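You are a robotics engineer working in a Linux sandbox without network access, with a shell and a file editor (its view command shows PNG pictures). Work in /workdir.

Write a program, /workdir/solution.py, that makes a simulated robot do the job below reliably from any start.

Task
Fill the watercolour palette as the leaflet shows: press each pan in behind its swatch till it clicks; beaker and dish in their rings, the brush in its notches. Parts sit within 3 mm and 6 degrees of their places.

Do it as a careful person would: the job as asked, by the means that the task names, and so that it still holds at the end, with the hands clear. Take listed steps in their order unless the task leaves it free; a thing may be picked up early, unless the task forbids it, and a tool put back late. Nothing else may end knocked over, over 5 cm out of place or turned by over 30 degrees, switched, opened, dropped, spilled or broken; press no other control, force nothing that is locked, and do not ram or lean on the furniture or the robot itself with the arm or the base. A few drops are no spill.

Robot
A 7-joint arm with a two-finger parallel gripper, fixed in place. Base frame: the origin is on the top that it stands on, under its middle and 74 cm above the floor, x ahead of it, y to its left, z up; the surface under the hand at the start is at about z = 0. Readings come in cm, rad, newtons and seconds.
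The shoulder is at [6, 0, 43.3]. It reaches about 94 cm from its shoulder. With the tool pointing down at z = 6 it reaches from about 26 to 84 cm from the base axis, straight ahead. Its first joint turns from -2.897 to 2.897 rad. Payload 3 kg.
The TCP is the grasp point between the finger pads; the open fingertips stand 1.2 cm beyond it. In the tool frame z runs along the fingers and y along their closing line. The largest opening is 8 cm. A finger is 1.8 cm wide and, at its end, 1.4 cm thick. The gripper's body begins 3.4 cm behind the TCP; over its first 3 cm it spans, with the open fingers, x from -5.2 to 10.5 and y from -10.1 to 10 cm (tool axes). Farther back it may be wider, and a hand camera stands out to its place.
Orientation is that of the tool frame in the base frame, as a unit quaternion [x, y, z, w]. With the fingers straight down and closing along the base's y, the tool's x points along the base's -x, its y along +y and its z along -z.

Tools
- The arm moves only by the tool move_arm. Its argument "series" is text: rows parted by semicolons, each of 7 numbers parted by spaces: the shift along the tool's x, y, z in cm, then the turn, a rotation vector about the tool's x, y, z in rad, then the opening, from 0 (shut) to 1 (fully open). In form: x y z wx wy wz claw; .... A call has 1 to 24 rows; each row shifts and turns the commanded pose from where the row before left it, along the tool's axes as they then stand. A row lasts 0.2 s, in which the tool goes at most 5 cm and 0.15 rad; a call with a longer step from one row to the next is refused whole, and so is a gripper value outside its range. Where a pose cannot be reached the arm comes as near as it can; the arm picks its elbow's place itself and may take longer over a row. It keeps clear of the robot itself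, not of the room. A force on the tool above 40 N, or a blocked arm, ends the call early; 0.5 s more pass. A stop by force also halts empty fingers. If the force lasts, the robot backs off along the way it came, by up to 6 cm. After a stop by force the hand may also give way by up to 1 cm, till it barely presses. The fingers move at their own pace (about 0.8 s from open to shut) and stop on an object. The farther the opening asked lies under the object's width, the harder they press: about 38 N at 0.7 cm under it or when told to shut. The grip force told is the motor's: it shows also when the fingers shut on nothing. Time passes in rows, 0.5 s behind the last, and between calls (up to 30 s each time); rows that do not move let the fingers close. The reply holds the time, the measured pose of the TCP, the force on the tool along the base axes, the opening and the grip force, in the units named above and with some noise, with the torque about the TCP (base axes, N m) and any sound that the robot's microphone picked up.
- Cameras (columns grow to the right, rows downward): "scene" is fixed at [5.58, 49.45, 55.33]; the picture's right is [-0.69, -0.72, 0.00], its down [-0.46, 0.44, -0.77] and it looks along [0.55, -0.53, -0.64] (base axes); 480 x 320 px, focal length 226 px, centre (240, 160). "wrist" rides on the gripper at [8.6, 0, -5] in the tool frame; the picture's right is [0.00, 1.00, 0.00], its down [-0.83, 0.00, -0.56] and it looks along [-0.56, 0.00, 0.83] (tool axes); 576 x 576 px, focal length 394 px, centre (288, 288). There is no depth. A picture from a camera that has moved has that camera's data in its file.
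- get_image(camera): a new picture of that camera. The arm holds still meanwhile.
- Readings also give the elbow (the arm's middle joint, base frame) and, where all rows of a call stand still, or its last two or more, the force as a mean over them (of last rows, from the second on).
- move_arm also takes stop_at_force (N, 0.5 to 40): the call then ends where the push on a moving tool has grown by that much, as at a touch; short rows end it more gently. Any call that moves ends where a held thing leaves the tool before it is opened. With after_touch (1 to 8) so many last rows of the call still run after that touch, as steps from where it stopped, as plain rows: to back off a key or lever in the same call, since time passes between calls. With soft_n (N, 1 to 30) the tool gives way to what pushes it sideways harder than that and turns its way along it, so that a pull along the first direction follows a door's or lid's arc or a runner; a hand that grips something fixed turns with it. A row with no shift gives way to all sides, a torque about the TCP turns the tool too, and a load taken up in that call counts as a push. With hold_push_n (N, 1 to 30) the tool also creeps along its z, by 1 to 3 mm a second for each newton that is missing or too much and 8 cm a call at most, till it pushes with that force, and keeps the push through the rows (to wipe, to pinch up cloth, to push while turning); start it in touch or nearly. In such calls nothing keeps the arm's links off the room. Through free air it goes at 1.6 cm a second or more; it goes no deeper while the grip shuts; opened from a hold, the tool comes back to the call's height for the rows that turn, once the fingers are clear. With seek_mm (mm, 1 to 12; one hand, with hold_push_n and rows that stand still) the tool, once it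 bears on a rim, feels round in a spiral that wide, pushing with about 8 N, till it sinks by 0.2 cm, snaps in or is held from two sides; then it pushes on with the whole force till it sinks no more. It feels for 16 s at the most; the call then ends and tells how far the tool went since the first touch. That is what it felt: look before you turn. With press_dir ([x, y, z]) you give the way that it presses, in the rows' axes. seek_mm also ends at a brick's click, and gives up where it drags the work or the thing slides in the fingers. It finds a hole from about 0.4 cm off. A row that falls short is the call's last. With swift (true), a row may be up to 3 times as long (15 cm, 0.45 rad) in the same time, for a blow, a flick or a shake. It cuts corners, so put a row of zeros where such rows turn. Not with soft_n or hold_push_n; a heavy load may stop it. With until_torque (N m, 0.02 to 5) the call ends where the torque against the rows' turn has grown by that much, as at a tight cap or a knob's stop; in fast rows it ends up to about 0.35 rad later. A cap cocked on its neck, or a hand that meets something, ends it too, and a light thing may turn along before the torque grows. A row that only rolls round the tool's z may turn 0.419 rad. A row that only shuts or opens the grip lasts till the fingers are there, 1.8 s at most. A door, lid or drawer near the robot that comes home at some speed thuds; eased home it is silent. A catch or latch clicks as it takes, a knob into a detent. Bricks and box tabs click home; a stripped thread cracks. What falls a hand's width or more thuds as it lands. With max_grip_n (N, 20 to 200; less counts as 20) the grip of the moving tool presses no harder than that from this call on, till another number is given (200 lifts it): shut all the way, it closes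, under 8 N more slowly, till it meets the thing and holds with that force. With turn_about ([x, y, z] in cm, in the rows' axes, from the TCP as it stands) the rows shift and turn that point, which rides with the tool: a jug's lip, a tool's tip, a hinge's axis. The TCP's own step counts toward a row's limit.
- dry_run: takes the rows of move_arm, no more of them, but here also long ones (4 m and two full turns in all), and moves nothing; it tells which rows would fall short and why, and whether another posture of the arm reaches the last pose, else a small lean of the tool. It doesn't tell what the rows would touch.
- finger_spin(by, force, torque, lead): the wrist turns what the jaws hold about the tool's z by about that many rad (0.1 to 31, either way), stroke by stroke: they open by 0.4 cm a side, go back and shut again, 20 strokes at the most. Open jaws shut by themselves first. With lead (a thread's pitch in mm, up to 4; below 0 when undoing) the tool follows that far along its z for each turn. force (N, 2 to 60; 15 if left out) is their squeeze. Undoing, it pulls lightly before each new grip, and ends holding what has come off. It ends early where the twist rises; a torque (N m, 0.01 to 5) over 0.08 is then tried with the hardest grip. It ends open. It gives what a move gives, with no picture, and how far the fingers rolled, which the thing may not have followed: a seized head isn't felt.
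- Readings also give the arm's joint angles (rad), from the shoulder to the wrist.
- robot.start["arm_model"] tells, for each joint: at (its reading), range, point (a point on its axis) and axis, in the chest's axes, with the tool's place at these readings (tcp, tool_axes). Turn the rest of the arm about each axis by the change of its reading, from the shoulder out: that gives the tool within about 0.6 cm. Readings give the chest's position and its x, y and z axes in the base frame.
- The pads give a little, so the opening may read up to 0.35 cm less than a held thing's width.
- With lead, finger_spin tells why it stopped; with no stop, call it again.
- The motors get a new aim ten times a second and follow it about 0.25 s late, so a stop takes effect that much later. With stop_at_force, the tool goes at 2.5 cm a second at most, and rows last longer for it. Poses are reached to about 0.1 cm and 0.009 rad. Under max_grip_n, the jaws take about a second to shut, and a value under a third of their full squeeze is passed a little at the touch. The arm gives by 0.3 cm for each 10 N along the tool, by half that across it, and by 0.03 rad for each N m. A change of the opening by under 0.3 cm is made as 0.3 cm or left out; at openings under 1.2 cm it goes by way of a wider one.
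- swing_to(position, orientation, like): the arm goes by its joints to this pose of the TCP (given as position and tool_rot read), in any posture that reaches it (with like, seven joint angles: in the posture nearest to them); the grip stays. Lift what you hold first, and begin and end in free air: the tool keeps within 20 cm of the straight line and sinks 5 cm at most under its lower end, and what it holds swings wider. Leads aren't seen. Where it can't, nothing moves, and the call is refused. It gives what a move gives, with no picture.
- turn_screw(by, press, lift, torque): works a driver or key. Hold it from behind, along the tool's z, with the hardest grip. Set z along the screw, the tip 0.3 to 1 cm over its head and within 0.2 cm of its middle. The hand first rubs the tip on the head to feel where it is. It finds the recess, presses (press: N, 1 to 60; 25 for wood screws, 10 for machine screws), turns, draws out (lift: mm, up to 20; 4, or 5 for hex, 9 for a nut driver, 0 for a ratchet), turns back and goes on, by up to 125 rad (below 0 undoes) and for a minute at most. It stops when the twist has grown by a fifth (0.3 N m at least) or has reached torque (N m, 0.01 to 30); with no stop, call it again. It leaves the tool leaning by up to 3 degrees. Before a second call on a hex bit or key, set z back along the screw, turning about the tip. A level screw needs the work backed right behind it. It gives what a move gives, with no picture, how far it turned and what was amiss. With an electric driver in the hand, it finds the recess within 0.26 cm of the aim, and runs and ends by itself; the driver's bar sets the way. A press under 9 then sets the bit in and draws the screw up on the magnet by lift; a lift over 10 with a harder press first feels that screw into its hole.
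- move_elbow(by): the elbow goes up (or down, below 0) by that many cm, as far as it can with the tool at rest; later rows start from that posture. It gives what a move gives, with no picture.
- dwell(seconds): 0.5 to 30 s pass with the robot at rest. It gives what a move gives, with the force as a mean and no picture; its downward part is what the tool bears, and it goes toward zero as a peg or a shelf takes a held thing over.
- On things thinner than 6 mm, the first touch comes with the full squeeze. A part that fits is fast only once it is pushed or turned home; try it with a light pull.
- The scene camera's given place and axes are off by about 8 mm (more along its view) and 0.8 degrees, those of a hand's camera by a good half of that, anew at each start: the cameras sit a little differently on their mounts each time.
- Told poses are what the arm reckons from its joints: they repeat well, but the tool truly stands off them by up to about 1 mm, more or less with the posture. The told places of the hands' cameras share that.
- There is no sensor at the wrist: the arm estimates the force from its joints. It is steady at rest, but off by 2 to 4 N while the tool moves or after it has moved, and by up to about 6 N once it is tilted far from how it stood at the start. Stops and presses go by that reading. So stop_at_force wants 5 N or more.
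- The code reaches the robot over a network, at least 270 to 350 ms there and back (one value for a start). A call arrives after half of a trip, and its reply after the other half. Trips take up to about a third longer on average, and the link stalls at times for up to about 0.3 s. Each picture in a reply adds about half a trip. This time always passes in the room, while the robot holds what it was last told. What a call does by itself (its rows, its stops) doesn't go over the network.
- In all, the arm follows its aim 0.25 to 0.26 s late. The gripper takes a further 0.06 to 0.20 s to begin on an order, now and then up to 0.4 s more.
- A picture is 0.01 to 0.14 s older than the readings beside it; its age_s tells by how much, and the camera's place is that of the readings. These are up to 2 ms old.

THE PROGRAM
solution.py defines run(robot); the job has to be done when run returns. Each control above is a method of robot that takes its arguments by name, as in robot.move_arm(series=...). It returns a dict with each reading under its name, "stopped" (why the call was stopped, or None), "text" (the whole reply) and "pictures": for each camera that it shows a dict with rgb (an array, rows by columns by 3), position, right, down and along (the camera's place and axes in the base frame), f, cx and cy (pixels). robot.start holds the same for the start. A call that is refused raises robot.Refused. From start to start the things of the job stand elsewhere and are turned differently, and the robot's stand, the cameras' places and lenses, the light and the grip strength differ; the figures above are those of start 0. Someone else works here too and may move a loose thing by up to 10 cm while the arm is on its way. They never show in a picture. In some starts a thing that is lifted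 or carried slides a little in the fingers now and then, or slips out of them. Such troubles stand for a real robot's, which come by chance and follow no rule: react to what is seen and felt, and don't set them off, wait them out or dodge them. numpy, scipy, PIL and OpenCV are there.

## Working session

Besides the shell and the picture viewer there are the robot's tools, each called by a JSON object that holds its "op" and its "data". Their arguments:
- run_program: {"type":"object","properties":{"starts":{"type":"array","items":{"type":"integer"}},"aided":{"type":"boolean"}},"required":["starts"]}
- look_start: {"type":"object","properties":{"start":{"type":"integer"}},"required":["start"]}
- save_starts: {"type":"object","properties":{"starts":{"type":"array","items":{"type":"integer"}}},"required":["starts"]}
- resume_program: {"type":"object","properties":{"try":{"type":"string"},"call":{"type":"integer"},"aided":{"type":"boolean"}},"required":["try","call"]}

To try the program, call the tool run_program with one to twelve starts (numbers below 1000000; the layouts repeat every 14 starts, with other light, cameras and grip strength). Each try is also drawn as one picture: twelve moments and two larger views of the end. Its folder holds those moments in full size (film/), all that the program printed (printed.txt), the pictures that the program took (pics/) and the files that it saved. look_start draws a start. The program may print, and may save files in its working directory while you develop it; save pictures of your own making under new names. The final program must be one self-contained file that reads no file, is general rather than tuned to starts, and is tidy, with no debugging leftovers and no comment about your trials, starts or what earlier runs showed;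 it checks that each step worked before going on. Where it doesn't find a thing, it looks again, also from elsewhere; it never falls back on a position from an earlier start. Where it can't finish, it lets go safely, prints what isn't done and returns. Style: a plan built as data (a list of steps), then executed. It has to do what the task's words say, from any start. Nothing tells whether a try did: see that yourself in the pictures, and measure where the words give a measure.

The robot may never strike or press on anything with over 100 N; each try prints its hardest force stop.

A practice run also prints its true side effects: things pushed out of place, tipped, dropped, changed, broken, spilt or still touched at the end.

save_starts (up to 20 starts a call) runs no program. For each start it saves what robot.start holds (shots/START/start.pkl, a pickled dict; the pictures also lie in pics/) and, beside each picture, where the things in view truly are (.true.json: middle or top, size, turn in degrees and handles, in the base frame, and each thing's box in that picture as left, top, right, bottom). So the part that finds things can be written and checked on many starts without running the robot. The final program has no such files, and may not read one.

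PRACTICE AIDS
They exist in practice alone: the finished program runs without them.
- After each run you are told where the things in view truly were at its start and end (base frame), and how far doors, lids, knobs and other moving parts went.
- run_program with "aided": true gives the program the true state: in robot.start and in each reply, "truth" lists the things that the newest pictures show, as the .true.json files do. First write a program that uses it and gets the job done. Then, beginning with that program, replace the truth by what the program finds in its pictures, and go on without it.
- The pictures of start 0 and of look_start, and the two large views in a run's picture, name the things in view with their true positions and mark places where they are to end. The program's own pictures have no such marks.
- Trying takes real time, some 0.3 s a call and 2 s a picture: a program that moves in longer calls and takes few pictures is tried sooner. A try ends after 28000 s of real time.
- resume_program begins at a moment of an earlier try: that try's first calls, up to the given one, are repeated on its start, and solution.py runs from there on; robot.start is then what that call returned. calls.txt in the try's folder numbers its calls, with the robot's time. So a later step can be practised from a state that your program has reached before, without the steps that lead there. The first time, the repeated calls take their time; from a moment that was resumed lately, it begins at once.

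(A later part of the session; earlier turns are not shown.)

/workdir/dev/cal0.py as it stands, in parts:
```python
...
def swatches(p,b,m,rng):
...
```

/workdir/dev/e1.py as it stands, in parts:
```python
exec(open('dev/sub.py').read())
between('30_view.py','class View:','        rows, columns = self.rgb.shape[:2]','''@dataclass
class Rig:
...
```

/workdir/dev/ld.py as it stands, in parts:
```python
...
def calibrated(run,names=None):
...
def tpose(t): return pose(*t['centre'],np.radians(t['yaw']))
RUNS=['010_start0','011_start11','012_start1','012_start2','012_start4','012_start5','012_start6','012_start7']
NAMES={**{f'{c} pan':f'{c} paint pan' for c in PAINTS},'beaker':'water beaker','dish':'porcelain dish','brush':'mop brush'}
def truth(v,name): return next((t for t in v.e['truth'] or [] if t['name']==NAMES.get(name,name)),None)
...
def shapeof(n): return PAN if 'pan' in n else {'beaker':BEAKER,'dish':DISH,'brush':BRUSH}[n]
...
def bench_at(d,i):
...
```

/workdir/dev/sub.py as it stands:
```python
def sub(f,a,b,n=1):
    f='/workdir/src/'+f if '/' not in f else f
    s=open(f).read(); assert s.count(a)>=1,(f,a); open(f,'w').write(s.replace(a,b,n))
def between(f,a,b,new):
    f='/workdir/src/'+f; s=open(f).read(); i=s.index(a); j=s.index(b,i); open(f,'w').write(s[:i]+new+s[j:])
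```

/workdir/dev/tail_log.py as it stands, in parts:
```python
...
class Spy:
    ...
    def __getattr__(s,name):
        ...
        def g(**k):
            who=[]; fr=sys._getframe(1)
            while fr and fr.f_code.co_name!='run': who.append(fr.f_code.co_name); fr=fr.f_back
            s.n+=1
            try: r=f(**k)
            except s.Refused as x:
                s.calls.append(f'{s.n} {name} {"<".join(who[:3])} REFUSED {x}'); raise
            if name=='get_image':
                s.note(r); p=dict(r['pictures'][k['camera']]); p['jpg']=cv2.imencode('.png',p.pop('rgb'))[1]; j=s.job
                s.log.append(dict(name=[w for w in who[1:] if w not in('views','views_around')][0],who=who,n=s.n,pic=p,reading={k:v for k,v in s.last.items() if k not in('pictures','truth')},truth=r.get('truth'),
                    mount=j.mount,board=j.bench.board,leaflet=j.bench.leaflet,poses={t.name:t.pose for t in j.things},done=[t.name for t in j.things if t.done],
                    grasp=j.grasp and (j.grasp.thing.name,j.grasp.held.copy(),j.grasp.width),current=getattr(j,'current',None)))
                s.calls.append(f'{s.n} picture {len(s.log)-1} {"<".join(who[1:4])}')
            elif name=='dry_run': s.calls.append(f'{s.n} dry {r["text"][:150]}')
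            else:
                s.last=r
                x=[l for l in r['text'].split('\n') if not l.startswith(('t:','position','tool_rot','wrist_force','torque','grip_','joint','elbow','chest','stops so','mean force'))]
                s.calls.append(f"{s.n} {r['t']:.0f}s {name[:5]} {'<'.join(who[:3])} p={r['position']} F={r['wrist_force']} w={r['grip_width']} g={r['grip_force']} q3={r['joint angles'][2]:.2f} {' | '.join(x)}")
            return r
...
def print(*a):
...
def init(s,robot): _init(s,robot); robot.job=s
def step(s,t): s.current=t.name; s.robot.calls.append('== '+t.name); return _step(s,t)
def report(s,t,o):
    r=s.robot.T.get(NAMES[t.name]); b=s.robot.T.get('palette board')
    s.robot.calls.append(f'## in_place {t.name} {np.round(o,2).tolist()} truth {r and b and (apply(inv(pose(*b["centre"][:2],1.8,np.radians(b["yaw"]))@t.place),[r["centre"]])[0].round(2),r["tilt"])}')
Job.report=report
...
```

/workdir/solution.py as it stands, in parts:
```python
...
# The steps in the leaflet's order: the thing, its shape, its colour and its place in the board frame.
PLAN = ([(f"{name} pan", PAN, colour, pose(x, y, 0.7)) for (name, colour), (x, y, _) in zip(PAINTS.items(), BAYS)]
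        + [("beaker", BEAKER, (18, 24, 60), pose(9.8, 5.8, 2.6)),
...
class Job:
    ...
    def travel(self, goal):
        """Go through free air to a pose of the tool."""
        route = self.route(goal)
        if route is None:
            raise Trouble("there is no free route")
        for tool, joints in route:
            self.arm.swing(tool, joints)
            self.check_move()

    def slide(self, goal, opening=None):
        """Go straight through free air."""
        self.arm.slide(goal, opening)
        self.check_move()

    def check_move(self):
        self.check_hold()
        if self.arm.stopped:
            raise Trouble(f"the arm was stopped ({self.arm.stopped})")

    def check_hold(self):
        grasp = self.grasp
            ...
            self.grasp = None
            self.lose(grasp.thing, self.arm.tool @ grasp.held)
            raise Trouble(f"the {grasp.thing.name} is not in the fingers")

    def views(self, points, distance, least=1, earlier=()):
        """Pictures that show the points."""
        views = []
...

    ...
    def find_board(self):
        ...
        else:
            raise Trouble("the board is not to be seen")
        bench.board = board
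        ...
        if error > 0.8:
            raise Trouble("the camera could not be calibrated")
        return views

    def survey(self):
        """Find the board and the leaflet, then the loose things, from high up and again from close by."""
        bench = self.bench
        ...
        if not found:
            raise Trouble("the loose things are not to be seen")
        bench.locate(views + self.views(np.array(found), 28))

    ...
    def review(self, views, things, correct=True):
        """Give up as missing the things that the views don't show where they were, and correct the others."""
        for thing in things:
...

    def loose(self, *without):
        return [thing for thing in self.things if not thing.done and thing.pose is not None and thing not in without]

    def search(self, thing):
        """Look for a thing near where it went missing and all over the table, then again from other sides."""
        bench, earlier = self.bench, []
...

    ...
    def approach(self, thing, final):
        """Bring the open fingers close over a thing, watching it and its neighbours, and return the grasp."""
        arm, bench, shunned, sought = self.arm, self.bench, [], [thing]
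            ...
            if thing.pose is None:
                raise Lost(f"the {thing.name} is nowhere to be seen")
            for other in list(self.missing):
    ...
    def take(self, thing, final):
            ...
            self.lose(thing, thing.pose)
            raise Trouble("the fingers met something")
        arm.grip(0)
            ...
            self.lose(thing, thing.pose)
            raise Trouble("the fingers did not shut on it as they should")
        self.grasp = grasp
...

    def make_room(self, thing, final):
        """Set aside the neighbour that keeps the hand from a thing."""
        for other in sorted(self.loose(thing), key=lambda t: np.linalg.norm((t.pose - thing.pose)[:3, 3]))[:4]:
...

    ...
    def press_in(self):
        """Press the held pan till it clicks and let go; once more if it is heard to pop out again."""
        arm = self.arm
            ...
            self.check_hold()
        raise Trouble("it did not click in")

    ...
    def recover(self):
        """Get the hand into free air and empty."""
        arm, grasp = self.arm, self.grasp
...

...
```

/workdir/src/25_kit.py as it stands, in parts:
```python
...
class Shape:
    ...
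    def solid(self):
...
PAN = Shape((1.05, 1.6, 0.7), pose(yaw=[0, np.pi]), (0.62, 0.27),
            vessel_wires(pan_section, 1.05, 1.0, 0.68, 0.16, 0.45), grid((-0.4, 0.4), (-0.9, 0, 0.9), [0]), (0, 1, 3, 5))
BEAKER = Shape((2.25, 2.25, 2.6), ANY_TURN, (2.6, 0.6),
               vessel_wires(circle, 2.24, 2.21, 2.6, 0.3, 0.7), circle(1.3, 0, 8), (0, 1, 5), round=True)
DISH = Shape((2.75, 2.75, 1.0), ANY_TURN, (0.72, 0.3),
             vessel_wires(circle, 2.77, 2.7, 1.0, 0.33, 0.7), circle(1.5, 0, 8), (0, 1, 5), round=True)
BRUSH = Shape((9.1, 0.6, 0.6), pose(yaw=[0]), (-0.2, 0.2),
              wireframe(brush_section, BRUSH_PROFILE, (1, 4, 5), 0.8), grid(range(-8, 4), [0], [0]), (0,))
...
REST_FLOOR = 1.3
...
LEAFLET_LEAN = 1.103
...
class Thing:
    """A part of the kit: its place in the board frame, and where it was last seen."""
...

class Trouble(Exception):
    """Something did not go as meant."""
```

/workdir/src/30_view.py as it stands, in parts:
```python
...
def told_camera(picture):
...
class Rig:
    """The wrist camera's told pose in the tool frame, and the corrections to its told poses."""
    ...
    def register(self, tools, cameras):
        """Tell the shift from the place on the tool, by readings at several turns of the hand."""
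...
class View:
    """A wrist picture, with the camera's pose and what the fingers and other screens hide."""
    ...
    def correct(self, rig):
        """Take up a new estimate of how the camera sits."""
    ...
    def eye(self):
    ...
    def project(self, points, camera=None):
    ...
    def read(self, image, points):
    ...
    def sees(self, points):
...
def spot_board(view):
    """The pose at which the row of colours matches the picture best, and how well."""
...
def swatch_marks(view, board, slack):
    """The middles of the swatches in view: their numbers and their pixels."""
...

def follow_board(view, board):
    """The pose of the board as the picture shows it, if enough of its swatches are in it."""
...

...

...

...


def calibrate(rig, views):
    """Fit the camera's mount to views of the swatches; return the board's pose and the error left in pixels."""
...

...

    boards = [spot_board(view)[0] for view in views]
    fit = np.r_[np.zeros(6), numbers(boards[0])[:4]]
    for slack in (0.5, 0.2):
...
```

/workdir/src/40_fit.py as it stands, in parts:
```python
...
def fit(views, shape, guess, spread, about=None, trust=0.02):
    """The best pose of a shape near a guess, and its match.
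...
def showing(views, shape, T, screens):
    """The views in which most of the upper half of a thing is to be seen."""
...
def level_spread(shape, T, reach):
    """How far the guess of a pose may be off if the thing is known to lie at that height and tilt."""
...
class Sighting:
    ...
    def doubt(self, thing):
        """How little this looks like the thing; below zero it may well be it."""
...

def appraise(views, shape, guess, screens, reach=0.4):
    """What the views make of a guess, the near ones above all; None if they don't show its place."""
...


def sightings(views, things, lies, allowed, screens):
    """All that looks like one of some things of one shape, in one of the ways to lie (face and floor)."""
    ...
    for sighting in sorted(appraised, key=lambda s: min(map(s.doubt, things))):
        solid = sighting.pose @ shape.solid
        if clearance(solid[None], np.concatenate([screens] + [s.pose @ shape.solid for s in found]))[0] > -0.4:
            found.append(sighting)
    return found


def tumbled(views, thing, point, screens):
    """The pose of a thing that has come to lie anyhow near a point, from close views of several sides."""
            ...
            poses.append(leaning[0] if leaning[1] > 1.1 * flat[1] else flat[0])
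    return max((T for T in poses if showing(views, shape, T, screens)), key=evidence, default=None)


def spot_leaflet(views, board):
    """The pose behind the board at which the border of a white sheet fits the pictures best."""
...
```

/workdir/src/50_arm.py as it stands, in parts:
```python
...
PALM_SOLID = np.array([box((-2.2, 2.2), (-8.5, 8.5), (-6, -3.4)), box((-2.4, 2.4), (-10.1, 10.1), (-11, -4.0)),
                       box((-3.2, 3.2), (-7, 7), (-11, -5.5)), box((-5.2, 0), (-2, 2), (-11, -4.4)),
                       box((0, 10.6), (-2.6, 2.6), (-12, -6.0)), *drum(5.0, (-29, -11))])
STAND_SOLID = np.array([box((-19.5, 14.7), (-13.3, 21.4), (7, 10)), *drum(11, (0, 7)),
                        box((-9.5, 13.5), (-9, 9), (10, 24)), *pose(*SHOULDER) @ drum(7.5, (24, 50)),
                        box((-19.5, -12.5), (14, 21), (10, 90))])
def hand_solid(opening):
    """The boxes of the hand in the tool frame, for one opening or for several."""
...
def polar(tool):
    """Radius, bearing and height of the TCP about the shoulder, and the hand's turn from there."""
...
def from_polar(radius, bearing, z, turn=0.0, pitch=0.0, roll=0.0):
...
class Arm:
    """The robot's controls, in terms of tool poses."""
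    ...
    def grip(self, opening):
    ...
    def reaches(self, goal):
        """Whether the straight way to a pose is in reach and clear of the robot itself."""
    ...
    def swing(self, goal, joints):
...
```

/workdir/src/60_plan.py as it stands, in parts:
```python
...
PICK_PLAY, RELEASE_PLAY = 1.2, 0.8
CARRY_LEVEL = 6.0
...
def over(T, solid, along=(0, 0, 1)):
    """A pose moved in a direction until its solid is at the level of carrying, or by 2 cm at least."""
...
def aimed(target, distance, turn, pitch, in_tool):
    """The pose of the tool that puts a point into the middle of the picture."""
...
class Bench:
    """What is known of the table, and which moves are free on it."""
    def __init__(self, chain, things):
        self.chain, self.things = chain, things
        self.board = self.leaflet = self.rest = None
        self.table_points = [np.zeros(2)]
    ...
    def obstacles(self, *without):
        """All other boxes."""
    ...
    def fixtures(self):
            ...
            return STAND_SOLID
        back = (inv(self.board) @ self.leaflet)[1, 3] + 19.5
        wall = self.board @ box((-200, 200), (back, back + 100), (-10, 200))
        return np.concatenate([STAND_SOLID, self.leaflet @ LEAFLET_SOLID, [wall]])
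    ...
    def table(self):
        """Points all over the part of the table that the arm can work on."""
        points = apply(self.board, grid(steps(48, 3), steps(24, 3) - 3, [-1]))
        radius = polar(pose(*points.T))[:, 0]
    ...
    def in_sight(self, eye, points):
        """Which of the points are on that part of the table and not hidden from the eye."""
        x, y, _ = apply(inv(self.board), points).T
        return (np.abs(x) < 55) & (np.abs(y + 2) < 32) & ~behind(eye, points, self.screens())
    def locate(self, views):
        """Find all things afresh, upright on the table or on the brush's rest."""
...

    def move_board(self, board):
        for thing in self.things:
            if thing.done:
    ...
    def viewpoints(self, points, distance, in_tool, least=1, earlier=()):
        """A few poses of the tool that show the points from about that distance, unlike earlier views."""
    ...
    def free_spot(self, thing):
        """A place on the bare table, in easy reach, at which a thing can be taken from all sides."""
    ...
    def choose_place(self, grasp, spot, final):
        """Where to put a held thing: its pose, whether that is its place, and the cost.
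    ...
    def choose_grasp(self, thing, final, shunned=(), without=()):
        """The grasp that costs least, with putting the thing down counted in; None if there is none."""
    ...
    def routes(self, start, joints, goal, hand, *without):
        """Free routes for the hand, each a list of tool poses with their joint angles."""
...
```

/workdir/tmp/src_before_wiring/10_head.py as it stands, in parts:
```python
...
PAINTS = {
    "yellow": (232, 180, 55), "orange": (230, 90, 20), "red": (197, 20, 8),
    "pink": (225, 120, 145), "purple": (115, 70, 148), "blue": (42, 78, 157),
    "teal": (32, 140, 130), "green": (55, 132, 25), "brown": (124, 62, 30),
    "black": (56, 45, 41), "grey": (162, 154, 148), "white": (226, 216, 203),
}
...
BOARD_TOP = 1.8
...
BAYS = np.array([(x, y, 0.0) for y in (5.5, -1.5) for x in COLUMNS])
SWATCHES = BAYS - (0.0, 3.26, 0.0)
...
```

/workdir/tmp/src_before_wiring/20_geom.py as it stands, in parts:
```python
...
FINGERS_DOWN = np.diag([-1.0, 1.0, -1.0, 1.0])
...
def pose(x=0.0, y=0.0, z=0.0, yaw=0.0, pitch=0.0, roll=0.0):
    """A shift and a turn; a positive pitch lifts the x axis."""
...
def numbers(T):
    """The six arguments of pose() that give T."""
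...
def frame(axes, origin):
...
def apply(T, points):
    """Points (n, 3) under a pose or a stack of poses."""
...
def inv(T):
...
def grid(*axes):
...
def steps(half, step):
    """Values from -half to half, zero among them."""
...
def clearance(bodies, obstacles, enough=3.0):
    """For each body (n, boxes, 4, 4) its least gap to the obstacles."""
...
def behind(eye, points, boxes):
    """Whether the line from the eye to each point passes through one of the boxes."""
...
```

View /workdir/tmp/a.png

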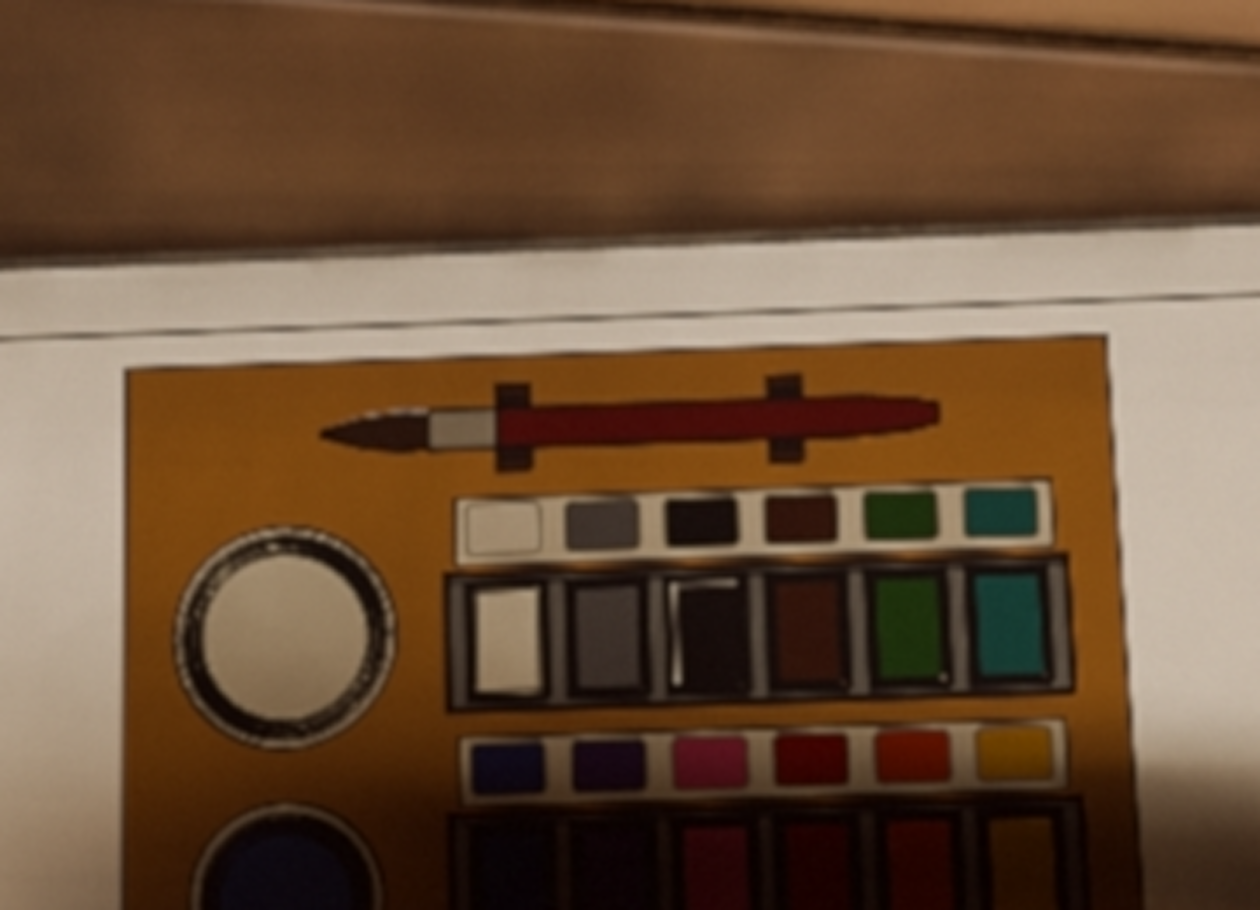

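```bash
cd /workdir && cat > dev/t31.py <<'E'
exec(open('dev/ld.py').read())
A={n:[] for n in ('brush','dish','beaker')}; P=[]
for run in ['013_start3','013_start8','014_start9','014_start10']+RUNS:
    d,V,rig,B,e=calibrated(run); out=[]; pe=[]
    for n in NAMES:
        R=[]
        for v in V:
            t=truth(v,n)
            if t and t['tilt']<3 and not v.e.get('grasp') and 14<np.linalg.norm(v.eye-t['centre'])<36 and (n in A or len(R)<2):
                s=appraise([v],shapeof(n),tpose(t),STAND_SOLID)
                if s and s.score>.4: R.append((inv(tpose(t))@s.pose)[:2,3] if n=='brush' else (s.pose-tpose(t))[:2,3])
        if R and n in A: A[n].append(np.median(R,0)); out.append(f'{n} {len(R)} {np.median(R,0)} sd {np.std(R,0)}')
        elif R: pe+=R
    print(run,'err %.2f'%e,'pans',np.mean(pe,0),np.std(pe,0),out[-1])
for n in A: print(n,np.mean(A[n],0),np.std(A[n],0))
E
python dev/t31.py
```

```text
013_start3 err 0.16 pans [-0.02  -0.013] [0.064 0.066] brush 6 [ 0.127 -0.018] sd [0.065 0.064]
013_start8 err 0.19 pans [-0.021 -0.01 ] [0.036 0.042] brush 4 [-0.007 -0.021] sd [0.069 0.05 ]
014_start9 err 0.15 pans [0.135 0.05 ] [0.098 0.098] brush 7 [ 0.009 -0.04 ] sd [0.024 0.042]
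014_start10 err 0.11 pans [-0.083  0.068] [0.053 0.042] brush 8 [ 0.066 -0.154] sd [0.067 0.034]
010_start0 err 0.21 pans [-0.026  0.066] [0.061 0.066] brush 4 [ 0.024 -0.067] sd [0.035 0.021]
011_start11 err 0.14 pans [ 0.078 -0.007] [0.043 0.053] brush 7 [-0.053  0.108] sd [0.073 0.038]
012_start1 err 0.14 pans [-0.027 -0.096] [0.066 0.078] brush 4 [ 0.228 -0.063] sd [0.195 0.239]
012_start2 err 0.08 pans [-0.072  0.03 ] [0.048 0.06 ] brush 3 [-0.04  -0.021] sd [0.028 0.018]
012_start4 err 0.14 pans [ 0.035 -0.002] [0.16  0.152] brush 2 [ 0.054 -0.029] sd [0.014 0.029]
012_start5 err 0.16 pans [0.023 0.088] [0.06 0.06] brush 4 [-0.054 -0.028] sd [0.048 0.016]
012_start6 err 0.14 pans [-0.007  0.01 ] [0.026 0.048] brush 2 [0.008 0.023] sd [0.028 0.003]
012_start7 err 0.07 pans [-0.003  0.023] [0.05  0.082] brush 5 [ 0.086 -0.044] sd [0.062 0.069]
brush [ 0.037 -0.029] [0.078 0.058]
dish [-0.003  0.003] [0.052 0.067]
beaker [-0.007  0.012] [0.075 0.074]
```

```bash
cd /workdir && cat > dev/t32.py <<'E'
exec(open('dev/ld.py').read())
for run in ['013_start3','014_start9','014_start10']:
    d,V,rig,B,e=calibrated(run); out=[]; off=[]
    for v in V:
        if v.name in('measure_hold','in_place'):
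            b=bench_at(d,v.i); g=v.e['grasp']; B=rig.shift@b.board
            S=b.obstacles() if not g else np.concatenate([b.obstacles(next(t for t in b.things if t.name==g[0])),v.tool@g[1]@shapeof(g[0]).solid])
            P=apply(B,SWATCHES[:11]); n=(v.sees(P)&~behind(v.eye,P,S)).sum()
            out.append(f"{(g[0][:3] if g else '-')}:{n}/{len(swatch_marks(v,B,.4)[0])}")
            off.append(len(swatch_marks(v,B@pose(1.5,4,0,.1),.4)[0]))
    print(run,' '.join(out),off)
E
python dev/t32.py
```

```text
013_start3 yel:5/3 -:9/4 ora:5/4 -:6/5 red:7/5 red:0/0 red:7/5 red:1/0 red:7/5 -:9/8 pin:7/6 pin:0/0 pin:7/6 -:10/9 pur:6/3 pur:0/0 pur:6/3 pur:0/0 pur:8/5 -:11/10 blu:8/4 -:10/9 tea:8/6 -:8/6 gre:2/1 gre:10/8 -:10/8 bro:9/8 -:11/10 bla:7/5 bla:0/0 bla:7/7 -:11/10 gre:7/3 -:11/7 whi:6/3 -:11/9 bea:6/4 -:9/8 -:11/3 dis:4/1 -:9/8 -:9/4 bru:6/5 -:9/9 -:11/11 [0, 0, 0, 0, 0, 0, 0, 0, 0, 0, 0, 0, 0, 0, 0, 0, 0, 0, 0, 0, 0, 0, 0, 0, 0, 0, 0, 0, 0, 0, 0, 1, 2, 0, 1, 0, 0, 0, 0, 0, 0, 0, 0, 0, 0, 0]
014_start9 yel:4/3 -:6/4 ora:6/4 -:8/6 red:7/5 -:11/9 pin:0/0 pin:0/0 pin:0/0 pin:0/0 pin:0/0 pin:0/0 pin:0/0 pin:0/0 pin:0/0 pin:0/0 [0, 0, 0, 0, 0, 0, 0, 0, 0, 0, 0, 0, 0, 0, 0, 0]
014_start10 yel:5/3 yel:0/0 yel:5/3 -:6/4 ora:7/5 -:8/6 red:0/0 red:8/6 red:0/0 red:8/6 -:10/8 pin:8/7 -:11/9 [0, 0, 0, 0, 0, 0, 0, 0, 0, 0, 0, 0, 0]
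```

```bash
cd /workdir && cat > dev/e2.py <<'E'
exec(open('dev/sub.py').read())
sub('25_kit.py','''class Trouble(Exception):
    """Something did not go as meant."""
''','''class Trouble(Exception):
    """Something did not go as meant."""


class Impasse(Trouble):
    """Trying the same again would be of no use."""
''')
between('30_view.py','def follow_board','def calibrate','''def follow_board(view, board, screens):
    """The pose of the board as far as the picture shows it; None if its swatches are not where they were."""
    found, pixels = swatch_marks(view, board, 0.4)
    middles = apply(board, SWATCHES[:11])
    if 4 * len(found) + 2 < np.sum(view.sees(middles) & ~behind(view.eye, middles, screens)):
        return None

    def moved(v):
        return board @ pose(v[0], v[1], yaw=v[2])

    def cost(v):
        return np.r_[(view.project(apply(moved(v), SWATCHES[found])) - pixels).ravel(), v[2] / 0.01]

    return moved(least_squares(cost, np.zeros(3), loss="soft_l1").x) if len(found) >= 2 else board


''')
sub('40_fit.py','''def appraise(views''','''def fits_in(shape, T, boxes):
    """Whether a thing can lie at a pose without being well inside one of the boxes."""
    return clearance((T @ shape.solid)[None], boxes)[0] > -0.4


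def appraise(views''')
sub('40_fit.py','''        solid = sighting.pose @ shape.solid
        if clearance(solid[None], np.concatenate([screens] + [s.pose @ shape.solid for s in found]))[0] > -0.4:
''','''        if fits_in(shape, sighting.pose, np.concatenate([screens] + [s.pose @ shape.solid for s in found])):
''')
sub('40_fit.py','''    return max((T for T in poses if showing(views, shape, T, screens)), key=evidence, default=None)
''','''    poses = [T for T in poses if fits_in(shape, T, screens) and showing(views, shape, T, screens)]
    return max(poses, key=evidence, default=None)
''')
# the table and the wall stay where the board was first seen
sub('60_plan.py','self.board = self.leaflet = self.rest = None','self.board = self.first_board = self.leaflet = self.rest = None')
sub('60_plan.py','''        back = (inv(self.board) @ self.leaflet)[1, 3] + 19.5
        wall = self.board @''','''        back = (inv(self.first_board) @ self.leaflet)[1, 3] + 19.5
        wall = self.first_board @''')
sub('60_plan.py','points = apply(self.board, grid(steps(48','points = apply(self.first_board, grid(steps(48')
sub('60_plan.py','apply(inv(self.board), points).T','apply(inv(self.first_board), points).T')
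sub('60_plan.py','''    def move_board(self, board):
''','''    def loose(self, *without):
        return [thing for thing in self.things if not thing.done and thing.pose is not None and thing not in without]

    def move_board(self, board):
''')
E
python dev/e2.py; cat > src/80_job.py <<'E'


# ---------------------------------------------------------------------------------------
# The job
# ---------------------------------------------------------------------------------------

# The steps in the leaflet's order: the thing, its shape, its colour and its place in the board frame.
PLAN = ([(f"{name} pan", PAN, colour, pose(x, y, 0.7)) for (name, colour), (x, y, _) in zip(PAINTS.items(), BAYS)]
        + [("beaker", BEAKER, (18, 24, 60), pose(9.8, 5.8, 2.6)),
           ("dish", DISH, (195, 180, 160), pose(9.8, -1.8, 1.0)),
           ("brush", BRUSH, (120, 12, 8), pose(-0.4, -7.8, 1.35))])
TRIES = 10
TOLERANCE = 0.2
# Views in search of the board: how far the hand draws back and rises, and its turn.
SEEKING_VIEWS = [(back, rise, turn) for back, rise in ((0, 0), (8, 14)) for turn in (0, 1.0, 2.0, 3.0, -1.9, -1.0)]
# Views of the swatches for calibration: the turn from their bearing, the pitch and the distance.
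CALIBRATION_VIEWS = ((0, -0.3, 38), (-1.2, -0.3, 23), (0, -0.1, 20), (1.5, -0.3, 23))
# A thing is gone where it matches less than GONE, and is surely there where it matches more than THERE.
GONE, THERE = 0.22, 0.3


class Job:
    def __init__(self, robot):
        self.robot, self.arm = robot, Arm(robot)
        self.things = [Thing(*step) for step in PLAN]
        self.bench = Bench(self.arm.chain, self.things)
        self.rig = Rig(inv(self.arm.tool) @ told_camera(robot.start["pictures"]["wrist"]))
        self.grasp = None
        self.missing = {}

    # Moving and looking

    def look(self):
        picture = self.robot.get_image(camera="wrist")["pictures"]["wrist"]
        return View(picture, self.rig, self.arm.width, STAND_SOLID[:0 if self.grasp else 1])

    def route(self, goal):
        arm, grasp = self.arm, self.grasp
        hand, carried = hand_solid(arm.width), ()
        if grasp:
            hand, carried = np.concatenate([hand, grasp.held @ grasp.thing.shape.solid]), (grasp.thing,)
        return next(self.bench.routes(arm.tool, arm.joints, goal, hand, *carried), None)

    def travel(self, goal):
        """Go through free air to a pose of the tool."""
        route = self.route(goal)
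        if route is None:
            raise Trouble("there is no free route")
        for tool, joints in route:
            self.arm.swing(tool, joints)
            self.check_move()

    def slide(self, goal):
        """Go straight through free air."""
        self.arm.slide(goal)
        self.check_move()

    def check_move(self):
        self.check_hold()
        if self.arm.stopped:
            raise Trouble(f"the arm was stopped ({self.arm.stopped})")

    def check_hold(self):
        grasp = self.grasp
        if grasp and self.arm.width < grasp.width - 0.6:
            self.grasp = None
            self.lose(grasp.thing, self.arm.tool @ grasp.held)
            raise Trouble(f"the {grasp.thing.name} is not in the fingers")

    def looks_from(self, tools):
        """Pictures from those poses of the tool that the arm can get to."""
        for tool in tools:
            if self.route(tool):
                self.travel(tool)
                yield self.look()

    def views(self, points, distance, least=1, earlier=()):
        """Pictures that show the points."""
        return list(self.looks_from(self.bench.viewpoints(points, distance, self.rig.in_tool, least, earlier)))

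    def views_around(self, point, distance):
        """Pictures of one point from three sides."""
        views = []
        for _ in range(3):
            views += self.views(point[None], distance, earlier=views)
        return views

    # Finding things

    def seek_board(self):
        """Rise and turn the hand about till the board is seen, and return its rough pose."""
        arm = self.arm
        arm.slide(pose(z=max(0, 40 - arm.tool[2, 3])) @ arm.tool, pace=4)
        radius, bearing, height = polar(arm.tool)[:3]
        for view in self.looks_from(from_polar(radius - back, bearing, height + rise, turn)
                                    for back, rise, turn in SEEKING_VIEWS):
            board, value = spot_board(view)
            if value > 0.85:
                return board
        raise Impasse("the board is not to be seen")

    def calibrate_camera(self):
        """Look at the swatches from several sides, which gives the rig and the board's exact pose."""
        bench, rig = self.bench, self.rig
        middle = apply(bench.board, SWATCHES).mean(0)
        for extra in (0, 0.25, -0.25):
            views, tools = [], []
            for view in self.looks_from(aimed(middle, distance, turn + extra, pitch, rig.in_tool)
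                                        for turn, pitch, distance in CALIBRATION_VIEWS):
                views.append(view)
                tools.append(self.arm.tool)
            if len(views) >= 3:
                rig.register(np.array(tools), np.array([view.told for view in views]))
                bench.board, error = calibrate(rig, views)
                if error < 0.8:
                    return views
        raise Impasse("the camera could not be calibrated")

    def survey(self):
        """Find the board and the leaflet, then the loose things, from high up and again from close by."""
        bench = self.bench
        bench.board = bench.first_board = self.seek_board()
        bench.leaflet = bench.board @ pose(0, 12, -BOARD_TOP, roll=LEAFLET_LEAN)
        board_views = self.calibrate_camera()
        views = self.views(bench.table(), 48, least=3)
        leaflet, value = spot_leaflet(board_views + views, bench.board)
        if value > 0.5:
            bench.leaflet = leaflet
        bench.locate(views)
        if len(bench.loose()) < len(self.things):
            views += self.views(bench.table(), 42, earlier=views)
            bench.locate(views)
        if not bench.loose():
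            raise Impasse("the loose things are not to be seen")
        bench.locate(views + self.views(np.array([thing.pose[:3, 3] for thing in bench.loose()]), 28))

    def find_board_again(self):
        bench, views = self.bench, []
        for distance in (36, 42, 48):
            views += self.views(bench.board[None, :3, 3], distance, earlier=views)
            board, value = max(map(spot_board, views), key=lambda spotted: spotted[1], default=(None, 0))
            boards = [follow_board(view, board, bench.obstacles()) for view in views if value > 0.85]
            for board in boards:
                if board is not None:
                    return bench.move_board(board)
        raise Impasse("the board is not to be seen")

    def lose(self, thing, last_pose):
        thing.pose, thing.done, self.missing[thing] = None, False, last_pose[:3, 3] * (1, 1, 0)

    def review(self, views, things, correct=True):
        """Give up as missing the things that the views don't show where they were, and correct the others."""
        for thing in things:
            sighting = appraise(views, thing.shape, thing.pose, self.bench.screens(thing), 0.6)
            if sighting and sighting.score < GONE:
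                self.lose(thing, thing.pose)
            elif sighting and sighting.score > THERE and correct:
                thing.pose = sighting.pose

    def search(self, thing):
        """Look for a thing near where it went missing and all over the table, then again from other sides."""
        bench, earlier = self.bench, []
        nearby = self.missing.pop(thing, bench.board[:3, 3]) + grid(steps(10, 2.5), steps(10, 2.5), [0])
        lies = [(face, floor) for face in thing.shape.faces for floor in (0, BOARD_TOP)]
        for points, distances in ((nearby, (34, 30)), (bench.table(), (48,)), (nearby, (26, 26)), (bench.table(), (40,))):
            known = len(earlier)
            for distance in distances:
                earlier += self.views(points, distance, 3, earlier)
            self.review(earlier[known:], bench.loose())
            for lead in sightings(earlier[known:], [thing], lies, bench.in_sight, bench.screens())[:3]:
                if lead.doubt(thing) < 0.5 and thing.pose is None:
                    self.study(thing, lead.pose[:3, 3])
            if thing.pose is not None:
                return

    def study(self, thing, point):
        """Look closely at what may be a missing thing, and take up the pose of whichever it is."""
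        views, screens = self.views_around(point, 22 + max(thing.shape.half)), self.bench.screens()
        T = tumbled(views, thing, point, screens)
        if T is None:
            return
        sighting = appraise(views, thing.shape, T, screens)
        found = min((other for other in self.things if other.shape is thing.shape and not other.done),
                    key=lambda other: sighting.doubt(other) + 0.01 * (other is not thing) + 0.15 * (other.pose is not None))
        if sighting.doubt(found) < 0:
            found.pose = T
            self.missing.pop(found, None)
            if found.shape is BRUSH and abs(T[2, 3] - REST_FLOOR - BRUSH.half[2]) < 0.25:
                self.bench.rest = T

    # Taking and putting

    def approach(self, thing, final):
        """Bring the open fingers close over a thing, watching it and its neighbours, and return the grasp."""
        arm, bench, shunned, sought = self.arm, self.bench, [], [thing]
        for _ in range(TRIES):
            if thing.pose is None:
                self.search(thing)
            if thing.pose is None:
                raise Impasse(f"the {thing.name} is nowhere to be seen")
            for other in list(self.missing):
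                sought.append(other)
                if other.pose is None:
                    self.search(other)
            if thing.pose is None:
                continue
            grasp = bench.choose_grasp(thing, final, shunned)
            if grasp is None:
                self.make_room(thing, final)
                continue
            planned = thing.pose @ grasp.tool
            hover = over(planned, hand_solid(grasp.opening)[len(PALM_SOLID):], -planned[:3, 2])
            arm.grip(grasp.opening)
            self.travel(hover)
            views = [self.look()]
            self.review(views, [thing])
            self.review(views, bench.loose(*sought), correct=False)
            if self.missing or np.abs(thing.pose @ grasp.tool - planned).max() > 0.6:
                continue
            planned = thing.pose @ grasp.tool
            self.slide(planned @ pose(z=-grasp.depth - 1.0))
            self.review([self.look()], [thing])
            if not self.missing and np.abs(thing.pose @ grasp.tool - planned).max() < 0.4:
                if arm.reaches(thing.pose @ grasp.tool):
                    return grasp
                shunned.append(grasp)
            self.slide(hover)
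        raise Impasse(f"no grasp of the {thing.name} came about")

    def take(self, thing, final):
        arm, grasp = self.arm, self.approach(thing, final)
        pick = thing.pose @ grasp.tool
        self.slide(pick @ pose(z=-grasp.depth - 0.3))
        if not arm.slide(pick, pace=0.4, stop_at_force=12):
            self.lose(thing, thing.pose)
            raise Trouble("the fingers met something")
        arm.grip(0)
        if abs(arm.width - grasp.width) > 0.6:
            arm.grip(grasp.opening)
            self.lose(thing, thing.pose)
            raise Trouble("the fingers did not shut on it as they should")
        self.grasp = grasp
        self.slide(over(pick, grasp.held @ thing.shape.solid, -pick[:3, 2]))

    def make_room(self, thing, final):
        """Set aside the neighbour that keeps the hand from a thing."""
        bench = self.bench
        for other in sorted(bench.loose(thing), key=lambda t: np.linalg.norm((t.pose - thing.pose)[:3, 3]))[:4]:
            if bench.choose_grasp(thing, final, without=[other]) and bench.choose_grasp(other, False):
                self.take(other, False)
                self.put(False)
                return
        raise Impasse(f"there is no way to take the {thing.name}")

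    def measure_hold(self, view):
        """See whether the held thing has slid down, along or round in the fingers."""
        grasp = self.grasp
        guess, about = view.tool @ grasp.held, pose(*view.tool[:3, 3], numbers(view.tool @ FINGERS_DOWN)[3])
        T, score = fit([view], grasp.thing.shape, guess, (0.3, 0.4, 0.6, 0, 0.16, 0), about, 0.15)
        x, _, z, _, pitch, _ = numbers(inv(about) @ T @ inv(guess) @ about)
        if score > GONE:
            slide = pose(x * (abs(x) > 0.2), 0, z * (z < -0.15), 0, pitch * (abs(pitch) > 0.08))
            grasp.held = inv(view.tool) @ about @ slide @ inv(about) @ guess

    def carry(self, final):
        """Bring the held thing over its place if that is final and within reach, else over a free spot."""
        bench, grasp, thing = self.bench, self.grasp, self.grasp.thing
        spot = bench.free_spot(thing)
        place, _, _ = bench.choose_place(grasp, spot, final)
        for _ in range(4):
            self.travel(over(place, thing.shape.solid) @ inv(grasp.held))
            view = self.look()
            self.measure_hold(view)
            screens = np.concatenate([bench.obstacles(thing), view.tool @ grasp.held @ thing.shape.solid])
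            board = follow_board(view, bench.board, screens) if final else bench.board
            if board is None:
                self.find_board_again()
            else:
                bench.move_board(board)
            planned, (place, home, cost) = place, bench.choose_place(grasp, spot, final)
            if board is not None and np.isfinite(cost) and np.abs(place - planned).max() < 0.6:
                return place, home
        raise Trouble(f"there is no way to put the {thing.name} down")

    def put(self, final):
        arm, grasp, thing = self.arm, self.grasp, self.grasp.thing
        place, home = self.carry(final)
        tool = place @ inv(grasp.held)
        self.slide(pose(z=1.6) @ tool)
        miss = (pose(z=1.6) @ tool - arm.tool)[:3, 3]
        arm.clicks = 0
        arm.slide(pose(*miss[:2], -0.25) @ tool, pace=0.25, stop_at_force=7)
        self.check_hold()
        if home and thing.shape is PAN:
            self.press_in()
        else:
            self.release()
        self.grasp, thing.pose = None, place
        self.slide(pose(z=7) @ arm.aim)
        if home:
            self.check_place(thing, [self.look()] if thing.shape is PAN else self.views_around(place[:3, 3], 26))
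        elif place[2, 2] < 0.99:
            self.lose(thing, place)

    def release(self, push=0.0):
        self.arm.slide(pose(z=-push) @ self.arm.tool)
        self.arm.grip(self.grasp.width + RELEASE_PLAY)

    def press_in(self):
        """Press the held pan till it clicks and let go; once more if it is heard to pop out again."""
        arm = self.arm
        for _ in range(3):
            start = arm.tool
            for depth in (0.5, 0.8, 1.0, 1.2):
                if arm.clicks < 1 and arm.push < 28:
                    arm.slide(pose(z=-depth) @ start, pace=0.2)
            if arm.clicks < 1:
                break
            self.release(0.15)
            if arm.clicks > 0:
                return
            arm.grip(0)
            self.check_hold()
        raise Trouble("it did not click in")

    def check_place(self, thing, views):
        """Count a thing as done unless the views show it gone from its place, or off it by the swatches."""
        bench, screens = self.bench, self.bench.screens(thing)
        views = showing(views, thing.shape, thing.pose, screens)
        for view in views:
            board = follow_board(view, bench.board, bench.obstacles())
            if board is not None:
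                view.camera = bench.board @ inv(board) @ view.camera
        spread = np.add(level_spread(thing.shape, thing.pose, 0.6), (0, 0, 0.4 * (len(views) > 1), 0, 0, 0))
        T, score = fit(views, thing.shape, thing.pose, spread) if views else (thing.pose, THERE)
        self.report(thing, (inv(thing.pose) @ T)[:3, 3], score, len(views))
        thing.done = np.linalg.norm((T - thing.pose)[:3, 3]) < TOLERANCE
        if score < GONE:
            self.lose(thing, thing.pose)
        elif not thing.done:
            thing.pose = T

    def report(self, *a):
        pass

    # Carrying out the plan

    def recover(self):
        """Get the hand into free air and empty."""
        arm, grasp = self.arm, self.grasp
        if grasp:
            self.slide(over(arm.tool, grasp.held @ grasp.thing.shape.solid))
            self.put(False)
        elif arm.tool[2, 3] < 2 * CARRY_LEVEL:
            arm.slide(over(arm.tool, hand_solid(arm.width)[len(PALM_SOLID):], -arm.tool[:3, 2]))

    def persist(self, action, *arguments):
        """Do something, starting over whenever it goes wrong, and tell whether it came about."""
        for attempt in range(TRIES):
            try:
                if attempt or self.grasp:
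                    self.recover()
                if action(*arguments):
                    return True
            except Trouble as trouble:
                print(f"Trouble: {trouble}.")
                if isinstance(trouble, Impasse):
                    break
        return False

    def step(self, thing):
        """Take a thing and put it into its place, or nearer to it by a turn."""
        self.take(thing, True)
        self.put(True)
        return thing.done

    def inspect(self):
        """Look over the board and reopen the steps whose things are no longer in their places."""
        self.find_board_again()
        placed = [thing for thing in self.things if thing.done]
        views = self.views(np.array([thing.place[:3, 3] for thing in self.things]) @ self.bench.board[:3, :3].T
                           + self.bench.board[:3, 3], 30)
        self.review(views, placed, correct=False)
        return True

    def withdraw(self):
        """Set down what may still be in the fingers, right where it is, and raise the hand."""
        arm = self.arm
        if self.grasp:
            arm.slide(pose(z=-arm.tool[2, 3]) @ arm.tool, pace=0.5, stop_at_force=7)
            self.release()
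        arm.slide(pose(z=max(0, 18 - arm.tool[2, 3])) @ arm.tool)


def run(robot):
    job = Job(robot)
    if job.persist(job.survey):
        for _ in range(3):
            for thing in job.things:
                if not thing.done:
                    job.persist(job.step, thing)
            job.persist(job.inspect)
            if all(thing.done for thing in job.things):
                break
    job.withdraw()
    left = [thing.name for thing in job.things if not thing.done]
    print(f"Not done: {', '.join(left)}." if left else "The palette is filled.")
E
python - <<'E'
exec(open('dev/sub.py').read())
sub('80_job.py','''for thing in bench.loose()]), 28))
''','''for thing in bench.loose()]), 28))
        return True
''')
sub('30_view.py','''    boards = [spot_board(view)[0] for view in views]
    fit''','''    rig.mount = np.eye(4)
    for view in views:
        view.correct(rig)
    boards = [spot_board(view)[0] for view in views]
    fit''')
sub('/workdir/dev/tail_log.py',"if w not in('views','views_around')","if w not in('views','views_around','looks_from')")
sub('/workdir/dev/tail_log.py',"mount=j.mount,","mount=j.rig.mount,")
sub('/workdir/dev/tail_log.py','''f'{s.n} picture {len(s.log)-1} {"<".join(who[1:4])}')''','''f'{s.n} picture {len(s.log)-1} {s.log[-1]["name"]}')''')
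sub('/workdir/dev/tail_log.py',"def report(s,t,o):","def report(s,t,o,sc,n):")
sub('/workdir/dev/tail_log.py',"{np.round(o,2).tolist()} truth","{np.round(o,2).tolist()} {sc:.2f} n={n} truth")
sub('/workdir/dev/tail_log.py',"def step(s,t): s.current=t.name;","def step(s,t): s.current=t.name; s.robot.calls.append(f'cpu {time.process_time():.0f}');")
E
dev/build.sh log
```

```text
1579 solution.py
```

{"op": "run_program", "data": {"starts": [9,10,12,13], "aided": true}}

```text
start 9: the program ran to its end; ended at 651 s after 431 calls; force stops 0; side effects: none; picture: runs/016_start9/film.png
truly, at the start (base frame, cm): water beaker middle [23.8, -18.7, 2.6], turned 166.0 degrees; porcelain dish middle [39.7, -14.5, 1.0], turned 72.0 degrees; mop brush middle [77.9, 22.7, 1.9], turned -159.0 degrees; yellow paint pan middle [45.0, -6.5, 0.7], turned -136.0 degrees; orange paint pan middle [75.1, 30.9, 0.7], turned -144.0 degrees; red paint pan middle [27.4, -12.3, 0.7], turned -137.0 degrees; pink paint pan middle [65.9, 26.3, 0.7], turned -117.0 degrees; purple paint pan middle [32.3, -11.5, 0.7], turned -140.0 degrees; blue paint pan middle [56.4, 36.6, 0.7], turned 113.0 degrees; teal paint pan middle [60.5, 28.9, 0.7], turned -132.0 degrees; green paint pan middle [37.3, -2.4, 0.7], turned -126.0 degrees; brown paint pan middle [50.1, 40.7, 0.7], turned 66.0 degrees; black paint pan middle [26.1, 11.9, 0.7], turned -133.0 degrees; grey paint pan middle [30.1, 8.9, 0.7], turned -120.0 degrees; white paint pan middle [71.0, 28.9, 0.7], turned -128.0 degrees; leaflet middle [69.6, -10.8, 13.3], turned -133.0 degrees
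truly, at the end (base frame, cm): water beaker middle [50.3, -0.5, 4.4], turned -165.0 degrees; porcelain dish middle [45.0, 5.0, 2.8], turned 177.0 degrees; mop brush middle [47.9, 16.3, 3.2], turned -135.0 degrees; yellow paint pan middle [65.0, 14.6, 2.5], turned -135.0 degrees; orange paint pan middle [62.9, 12.6, 2.5], turned -135.0 degrees; red paint pan middle [60.8, 10.5, 2.5], turned -135.0 degrees; pink paint pan middle [58.8, 8.5, 2.5], turned -135.0 degrees; purple paint pan middle [56.7, 6.4, 2.5], turned -135.0 degrees; blue paint pan middle [54.7, 4.4, 2.5], turned 45.0 degrees; teal paint pan middle [60.0, 19.6, 2.5], turned -135.0 degrees; green paint pan middle [58.0, 17.5, 2.5], turned -135.0 degrees; brown paint pan middle [55.9, 15.5, 2.5], turned 45.0 degrees; black paint pan middle [53.9, 13.4, 2.5], turned -135.0 degrees; grey paint pan middle [51.8, 11.4, 2.5], turned -135.0 degrees; white paint pan middle [49.7, 9.3, 2.5], turned -135.0 degrees; palette board middle [53.1, 10.6, 1.8], turned -135.0 degrees
Trouble: it did not click in.
The palette is filled.
real 735 s, cpu 35 s

start 10: the program ran to its end; ended at 586 s after 401 calls; force stops 0; side effects: none; picture: runs/016_start10/film.png
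truly, at the start (base frame, cm): water beaker middle [28.4, -18.8, 2.6], turned 177.0 degrees; porcelain dish middle [45.7, -15.4, 1.0], turned 14.0 degrees; mop brush middle [75.0, 25.2, 1.9], turned -136.0 degrees; yellow paint pan middle [40.1, -8.4, 0.7], turned -152.0 degrees; orange paint pan middle [75.1, 34.9, 0.7], turned -115.0 degrees; red paint pan middle [28.4, 6.4, 0.7], turned -129.0 degrees; pink paint pan middle [65.1, 25.5, 0.7], turned -12.0 degrees; purple paint pan middle [27.7, 13.0, 0.7], turned -126.0 degrees; blue paint pan middle [51.9, 33.3, 0.7], turned -150.0 degrees; teal paint pan middle [59.4, 30.8, 0.7], turned -138.0 degrees; green paint pan middle [35.4, -3.8, 0.7], turned -139.0 degrees; brown paint pan middle [53.8, 41.5, 0.7], turned -117.0 degrees; black paint pan middle [24.8, -9.5, 0.7], turned -160.0 degrees; grey paint pan middle [32.2, 2.0, 0.7], turned -147.0 degrees; white paint pan middle [68.2, 40.4, 0.7], turned -81.0 degrees; palette board middle [53.0, 10.6, 1.8], turned -135.0 degrees
truly, at the end (base frame, cm): water beaker middle [50.4, -0.5, 4.4], turned -122.0 degrees; porcelain dish middle [44.9, 5.0, 2.8], turned -16.0 degrees; mop brush middle [48.0, 16.5, 3.2], turned -135.0 degrees; yellow paint pan middle [64.9, 14.7, 2.5], turned -135.0 degrees; orange paint pan middle [62.9, 12.6, 2.5], turned -135.0 degrees; red paint pan middle [60.8, 10.6, 2.5], turned -135.0 degrees; pink paint pan middle [58.8, 8.5, 2.5], turned -135.0 degrees; purple paint pan middle [56.7, 6.5, 2.5], turned -135.0 degrees; blue paint pan middle [54.7, 4.4, 2.5], turned -135.0 degrees; teal paint pan middle [60.0, 19.6, 2.5], turned -135.0 degrees; green paint pan middle [57.9, 17.6, 2.5], turned -135.0 degrees; brown paint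 pan middle [55.9, 15.5, 2.5], turned -135.0 degrees; black paint pan middle [53.8, 13.5, 2.5], turned -135.0 degrees; grey paint pan middle [51.8, 11.4, 2.5], turned -135.0 degrees; white paint pan middle [49.7, 9.4, 2.5], turned -135.0 degrees; palette board middle [53.1, 10.6, 1.8], turned -135.0 degrees
Trouble: it did not click in.
The palette is filled.
real 673 s, cpu 34 s

start 12: the program ran to its end; ended at 579 s after 369 calls; force stops 0; side effects: none; picture: runs/016_start12/film.png
truly, at the start (base frame, cm): water beaker middle [62.0, -8.1, 2.6], turned -23.0 degrees; porcelain dish middle [51.5, -9.7, 1.0], turned -72.0 degrees; mop brush middle [84.4, 29.3, 1.9], turned -144.0 degrees; orange paint pan middle [80.3, 35.0, 0.7], turned -114.0 degrees; teal paint pan middle [73.3, 31.4, 0.7], turned -172.0 degrees; green paint pan middle [49.7, 1.2, 0.7], turned -125.0 degrees; grey paint pan middle [46.3, -1.6, 0.7], turned -132.0 degrees; palette board middle [60.1, 17.7, 1.8], turned -135.0 degrees; leaflet middle [84.7, 7.1, 13.3], turned -130.0 degrees; spare brush rest middle [84.8, 29.7, 1.2], turned -144.0 degrees
truly, at the end (base frame, cm): water beaker middle [57.5, 6.6, 4.4], turned 7.0 degrees; porcelain dish middle [52.2, 12.0, 2.8], turned -101.0 degrees; mop brush middle [55.2, 23.5, 3.2], turned -135.0 degrees; yellow paint pan middle [72.1, 21.6, 2.5], turned -135.0 degrees; orange paint pan middle [83.9, 40.5, 0.7], turned -122.0 degrees; red paint pan middle [68.0, 17.5, 2.5], turned 45.0 degrees; pink paint pan middle [65.9, 15.5, 2.5], turned -135.0 degrees; purple paint pan middle [63.9, 13.4, 2.5], turned -135.0 degrees; blue paint pan middle [61.8, 11.4, 2.5], turned 45.0 degrees; teal paint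 pan middle [67.1, 26.6, 2.5], turned -135.0 degrees; green paint pan middle [65.1, 24.5, 2.5], turned -135.0 degrees; brown paint pan middle [63.0, 22.5, 2.5], turned -135.0 degrees; black paint pan middle [61.0, 20.4, 2.5], turned -135.0 degrees; grey paint pan middle [58.9, 18.4, 2.5], turned -135.0 degrees; white paint pan middle [56.9, 16.3, 2.5], turned 45.0 degrees; palette board middle [60.3, 17.6, 1.8], turned -135.0 degrees
Trouble: there is no way to take the orange pan.
Trouble: there is no way to take the orange pan.
Trouble: there is no way to take the orange pan.
Not done: orange pan.
real 664 s, cpu 56 s

start 13: the program ran to its end; ended at 687 s after 431 calls; force stops 0; side effects: none; picture: runs/016_start13/film.png
truly, at the start (base frame, cm): water beaker middle [40.1, 0.7, 2.6], turned 98.0 degrees; mop brush middle [81.0, 36.4, 1.9], turned -133.0 degrees; yellow paint pan middle [43.6, 8.7, 0.7], turned -141.0 degrees; leaflet middle [65.9, -1.8, 13.3], turned -127.0 degrees; palette board middle [53.0, 24.8, 1.8], turned -135.0 degrees
truly, at the end (base frame, cm): water beaker middle [50.4, 13.6, 4.4], turned 173.0 degrees; porcelain dish middle [44.9, 19.1, 2.8], turned -68.0 degrees; mop brush middle [48.0, 30.6, 3.2], turned -135.0 degrees; yellow paint pan middle [64.9, 28.8, 2.5], turned -135.0 degrees; orange paint pan middle [62.9, 26.7, 2.5], turned -135.0 degrees; red paint pan middle [60.8, 24.7, 2.5], turned -134.0 degrees; pink paint pan middle [58.8, 22.6, 2.5], turned -135.0 degrees; purple paint pan middle [56.7, 20.5, 2.5], turned -135.0 degrees; blue paint pan middle [54.7, 18.5, 2.5], turned -135.0 degrees; teal paint pan middle [59.9, 33.7, 2.5], turned -135.0 degrees; green paint pan middle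 [57.9, 31.6, 2.5], turned -135.0 degrees; brown paint pan middle [55.8, 29.6, 2.5], turned -135.0 degrees; black paint pan middle [53.8, 27.5, 2.5], turned -135.0 degrees; grey paint pan middle [51.8, 25.5, 2.5], turned -135.0 degrees; white paint pan middle [49.7, 23.4, 2.5], turned -135.0 degrees; palette board middle [53.1, 24.7, 1.8], turned -135.0 degrees
Trouble: it did not click in.
The palette is filled.
real 751 s, cpu 52 s
```

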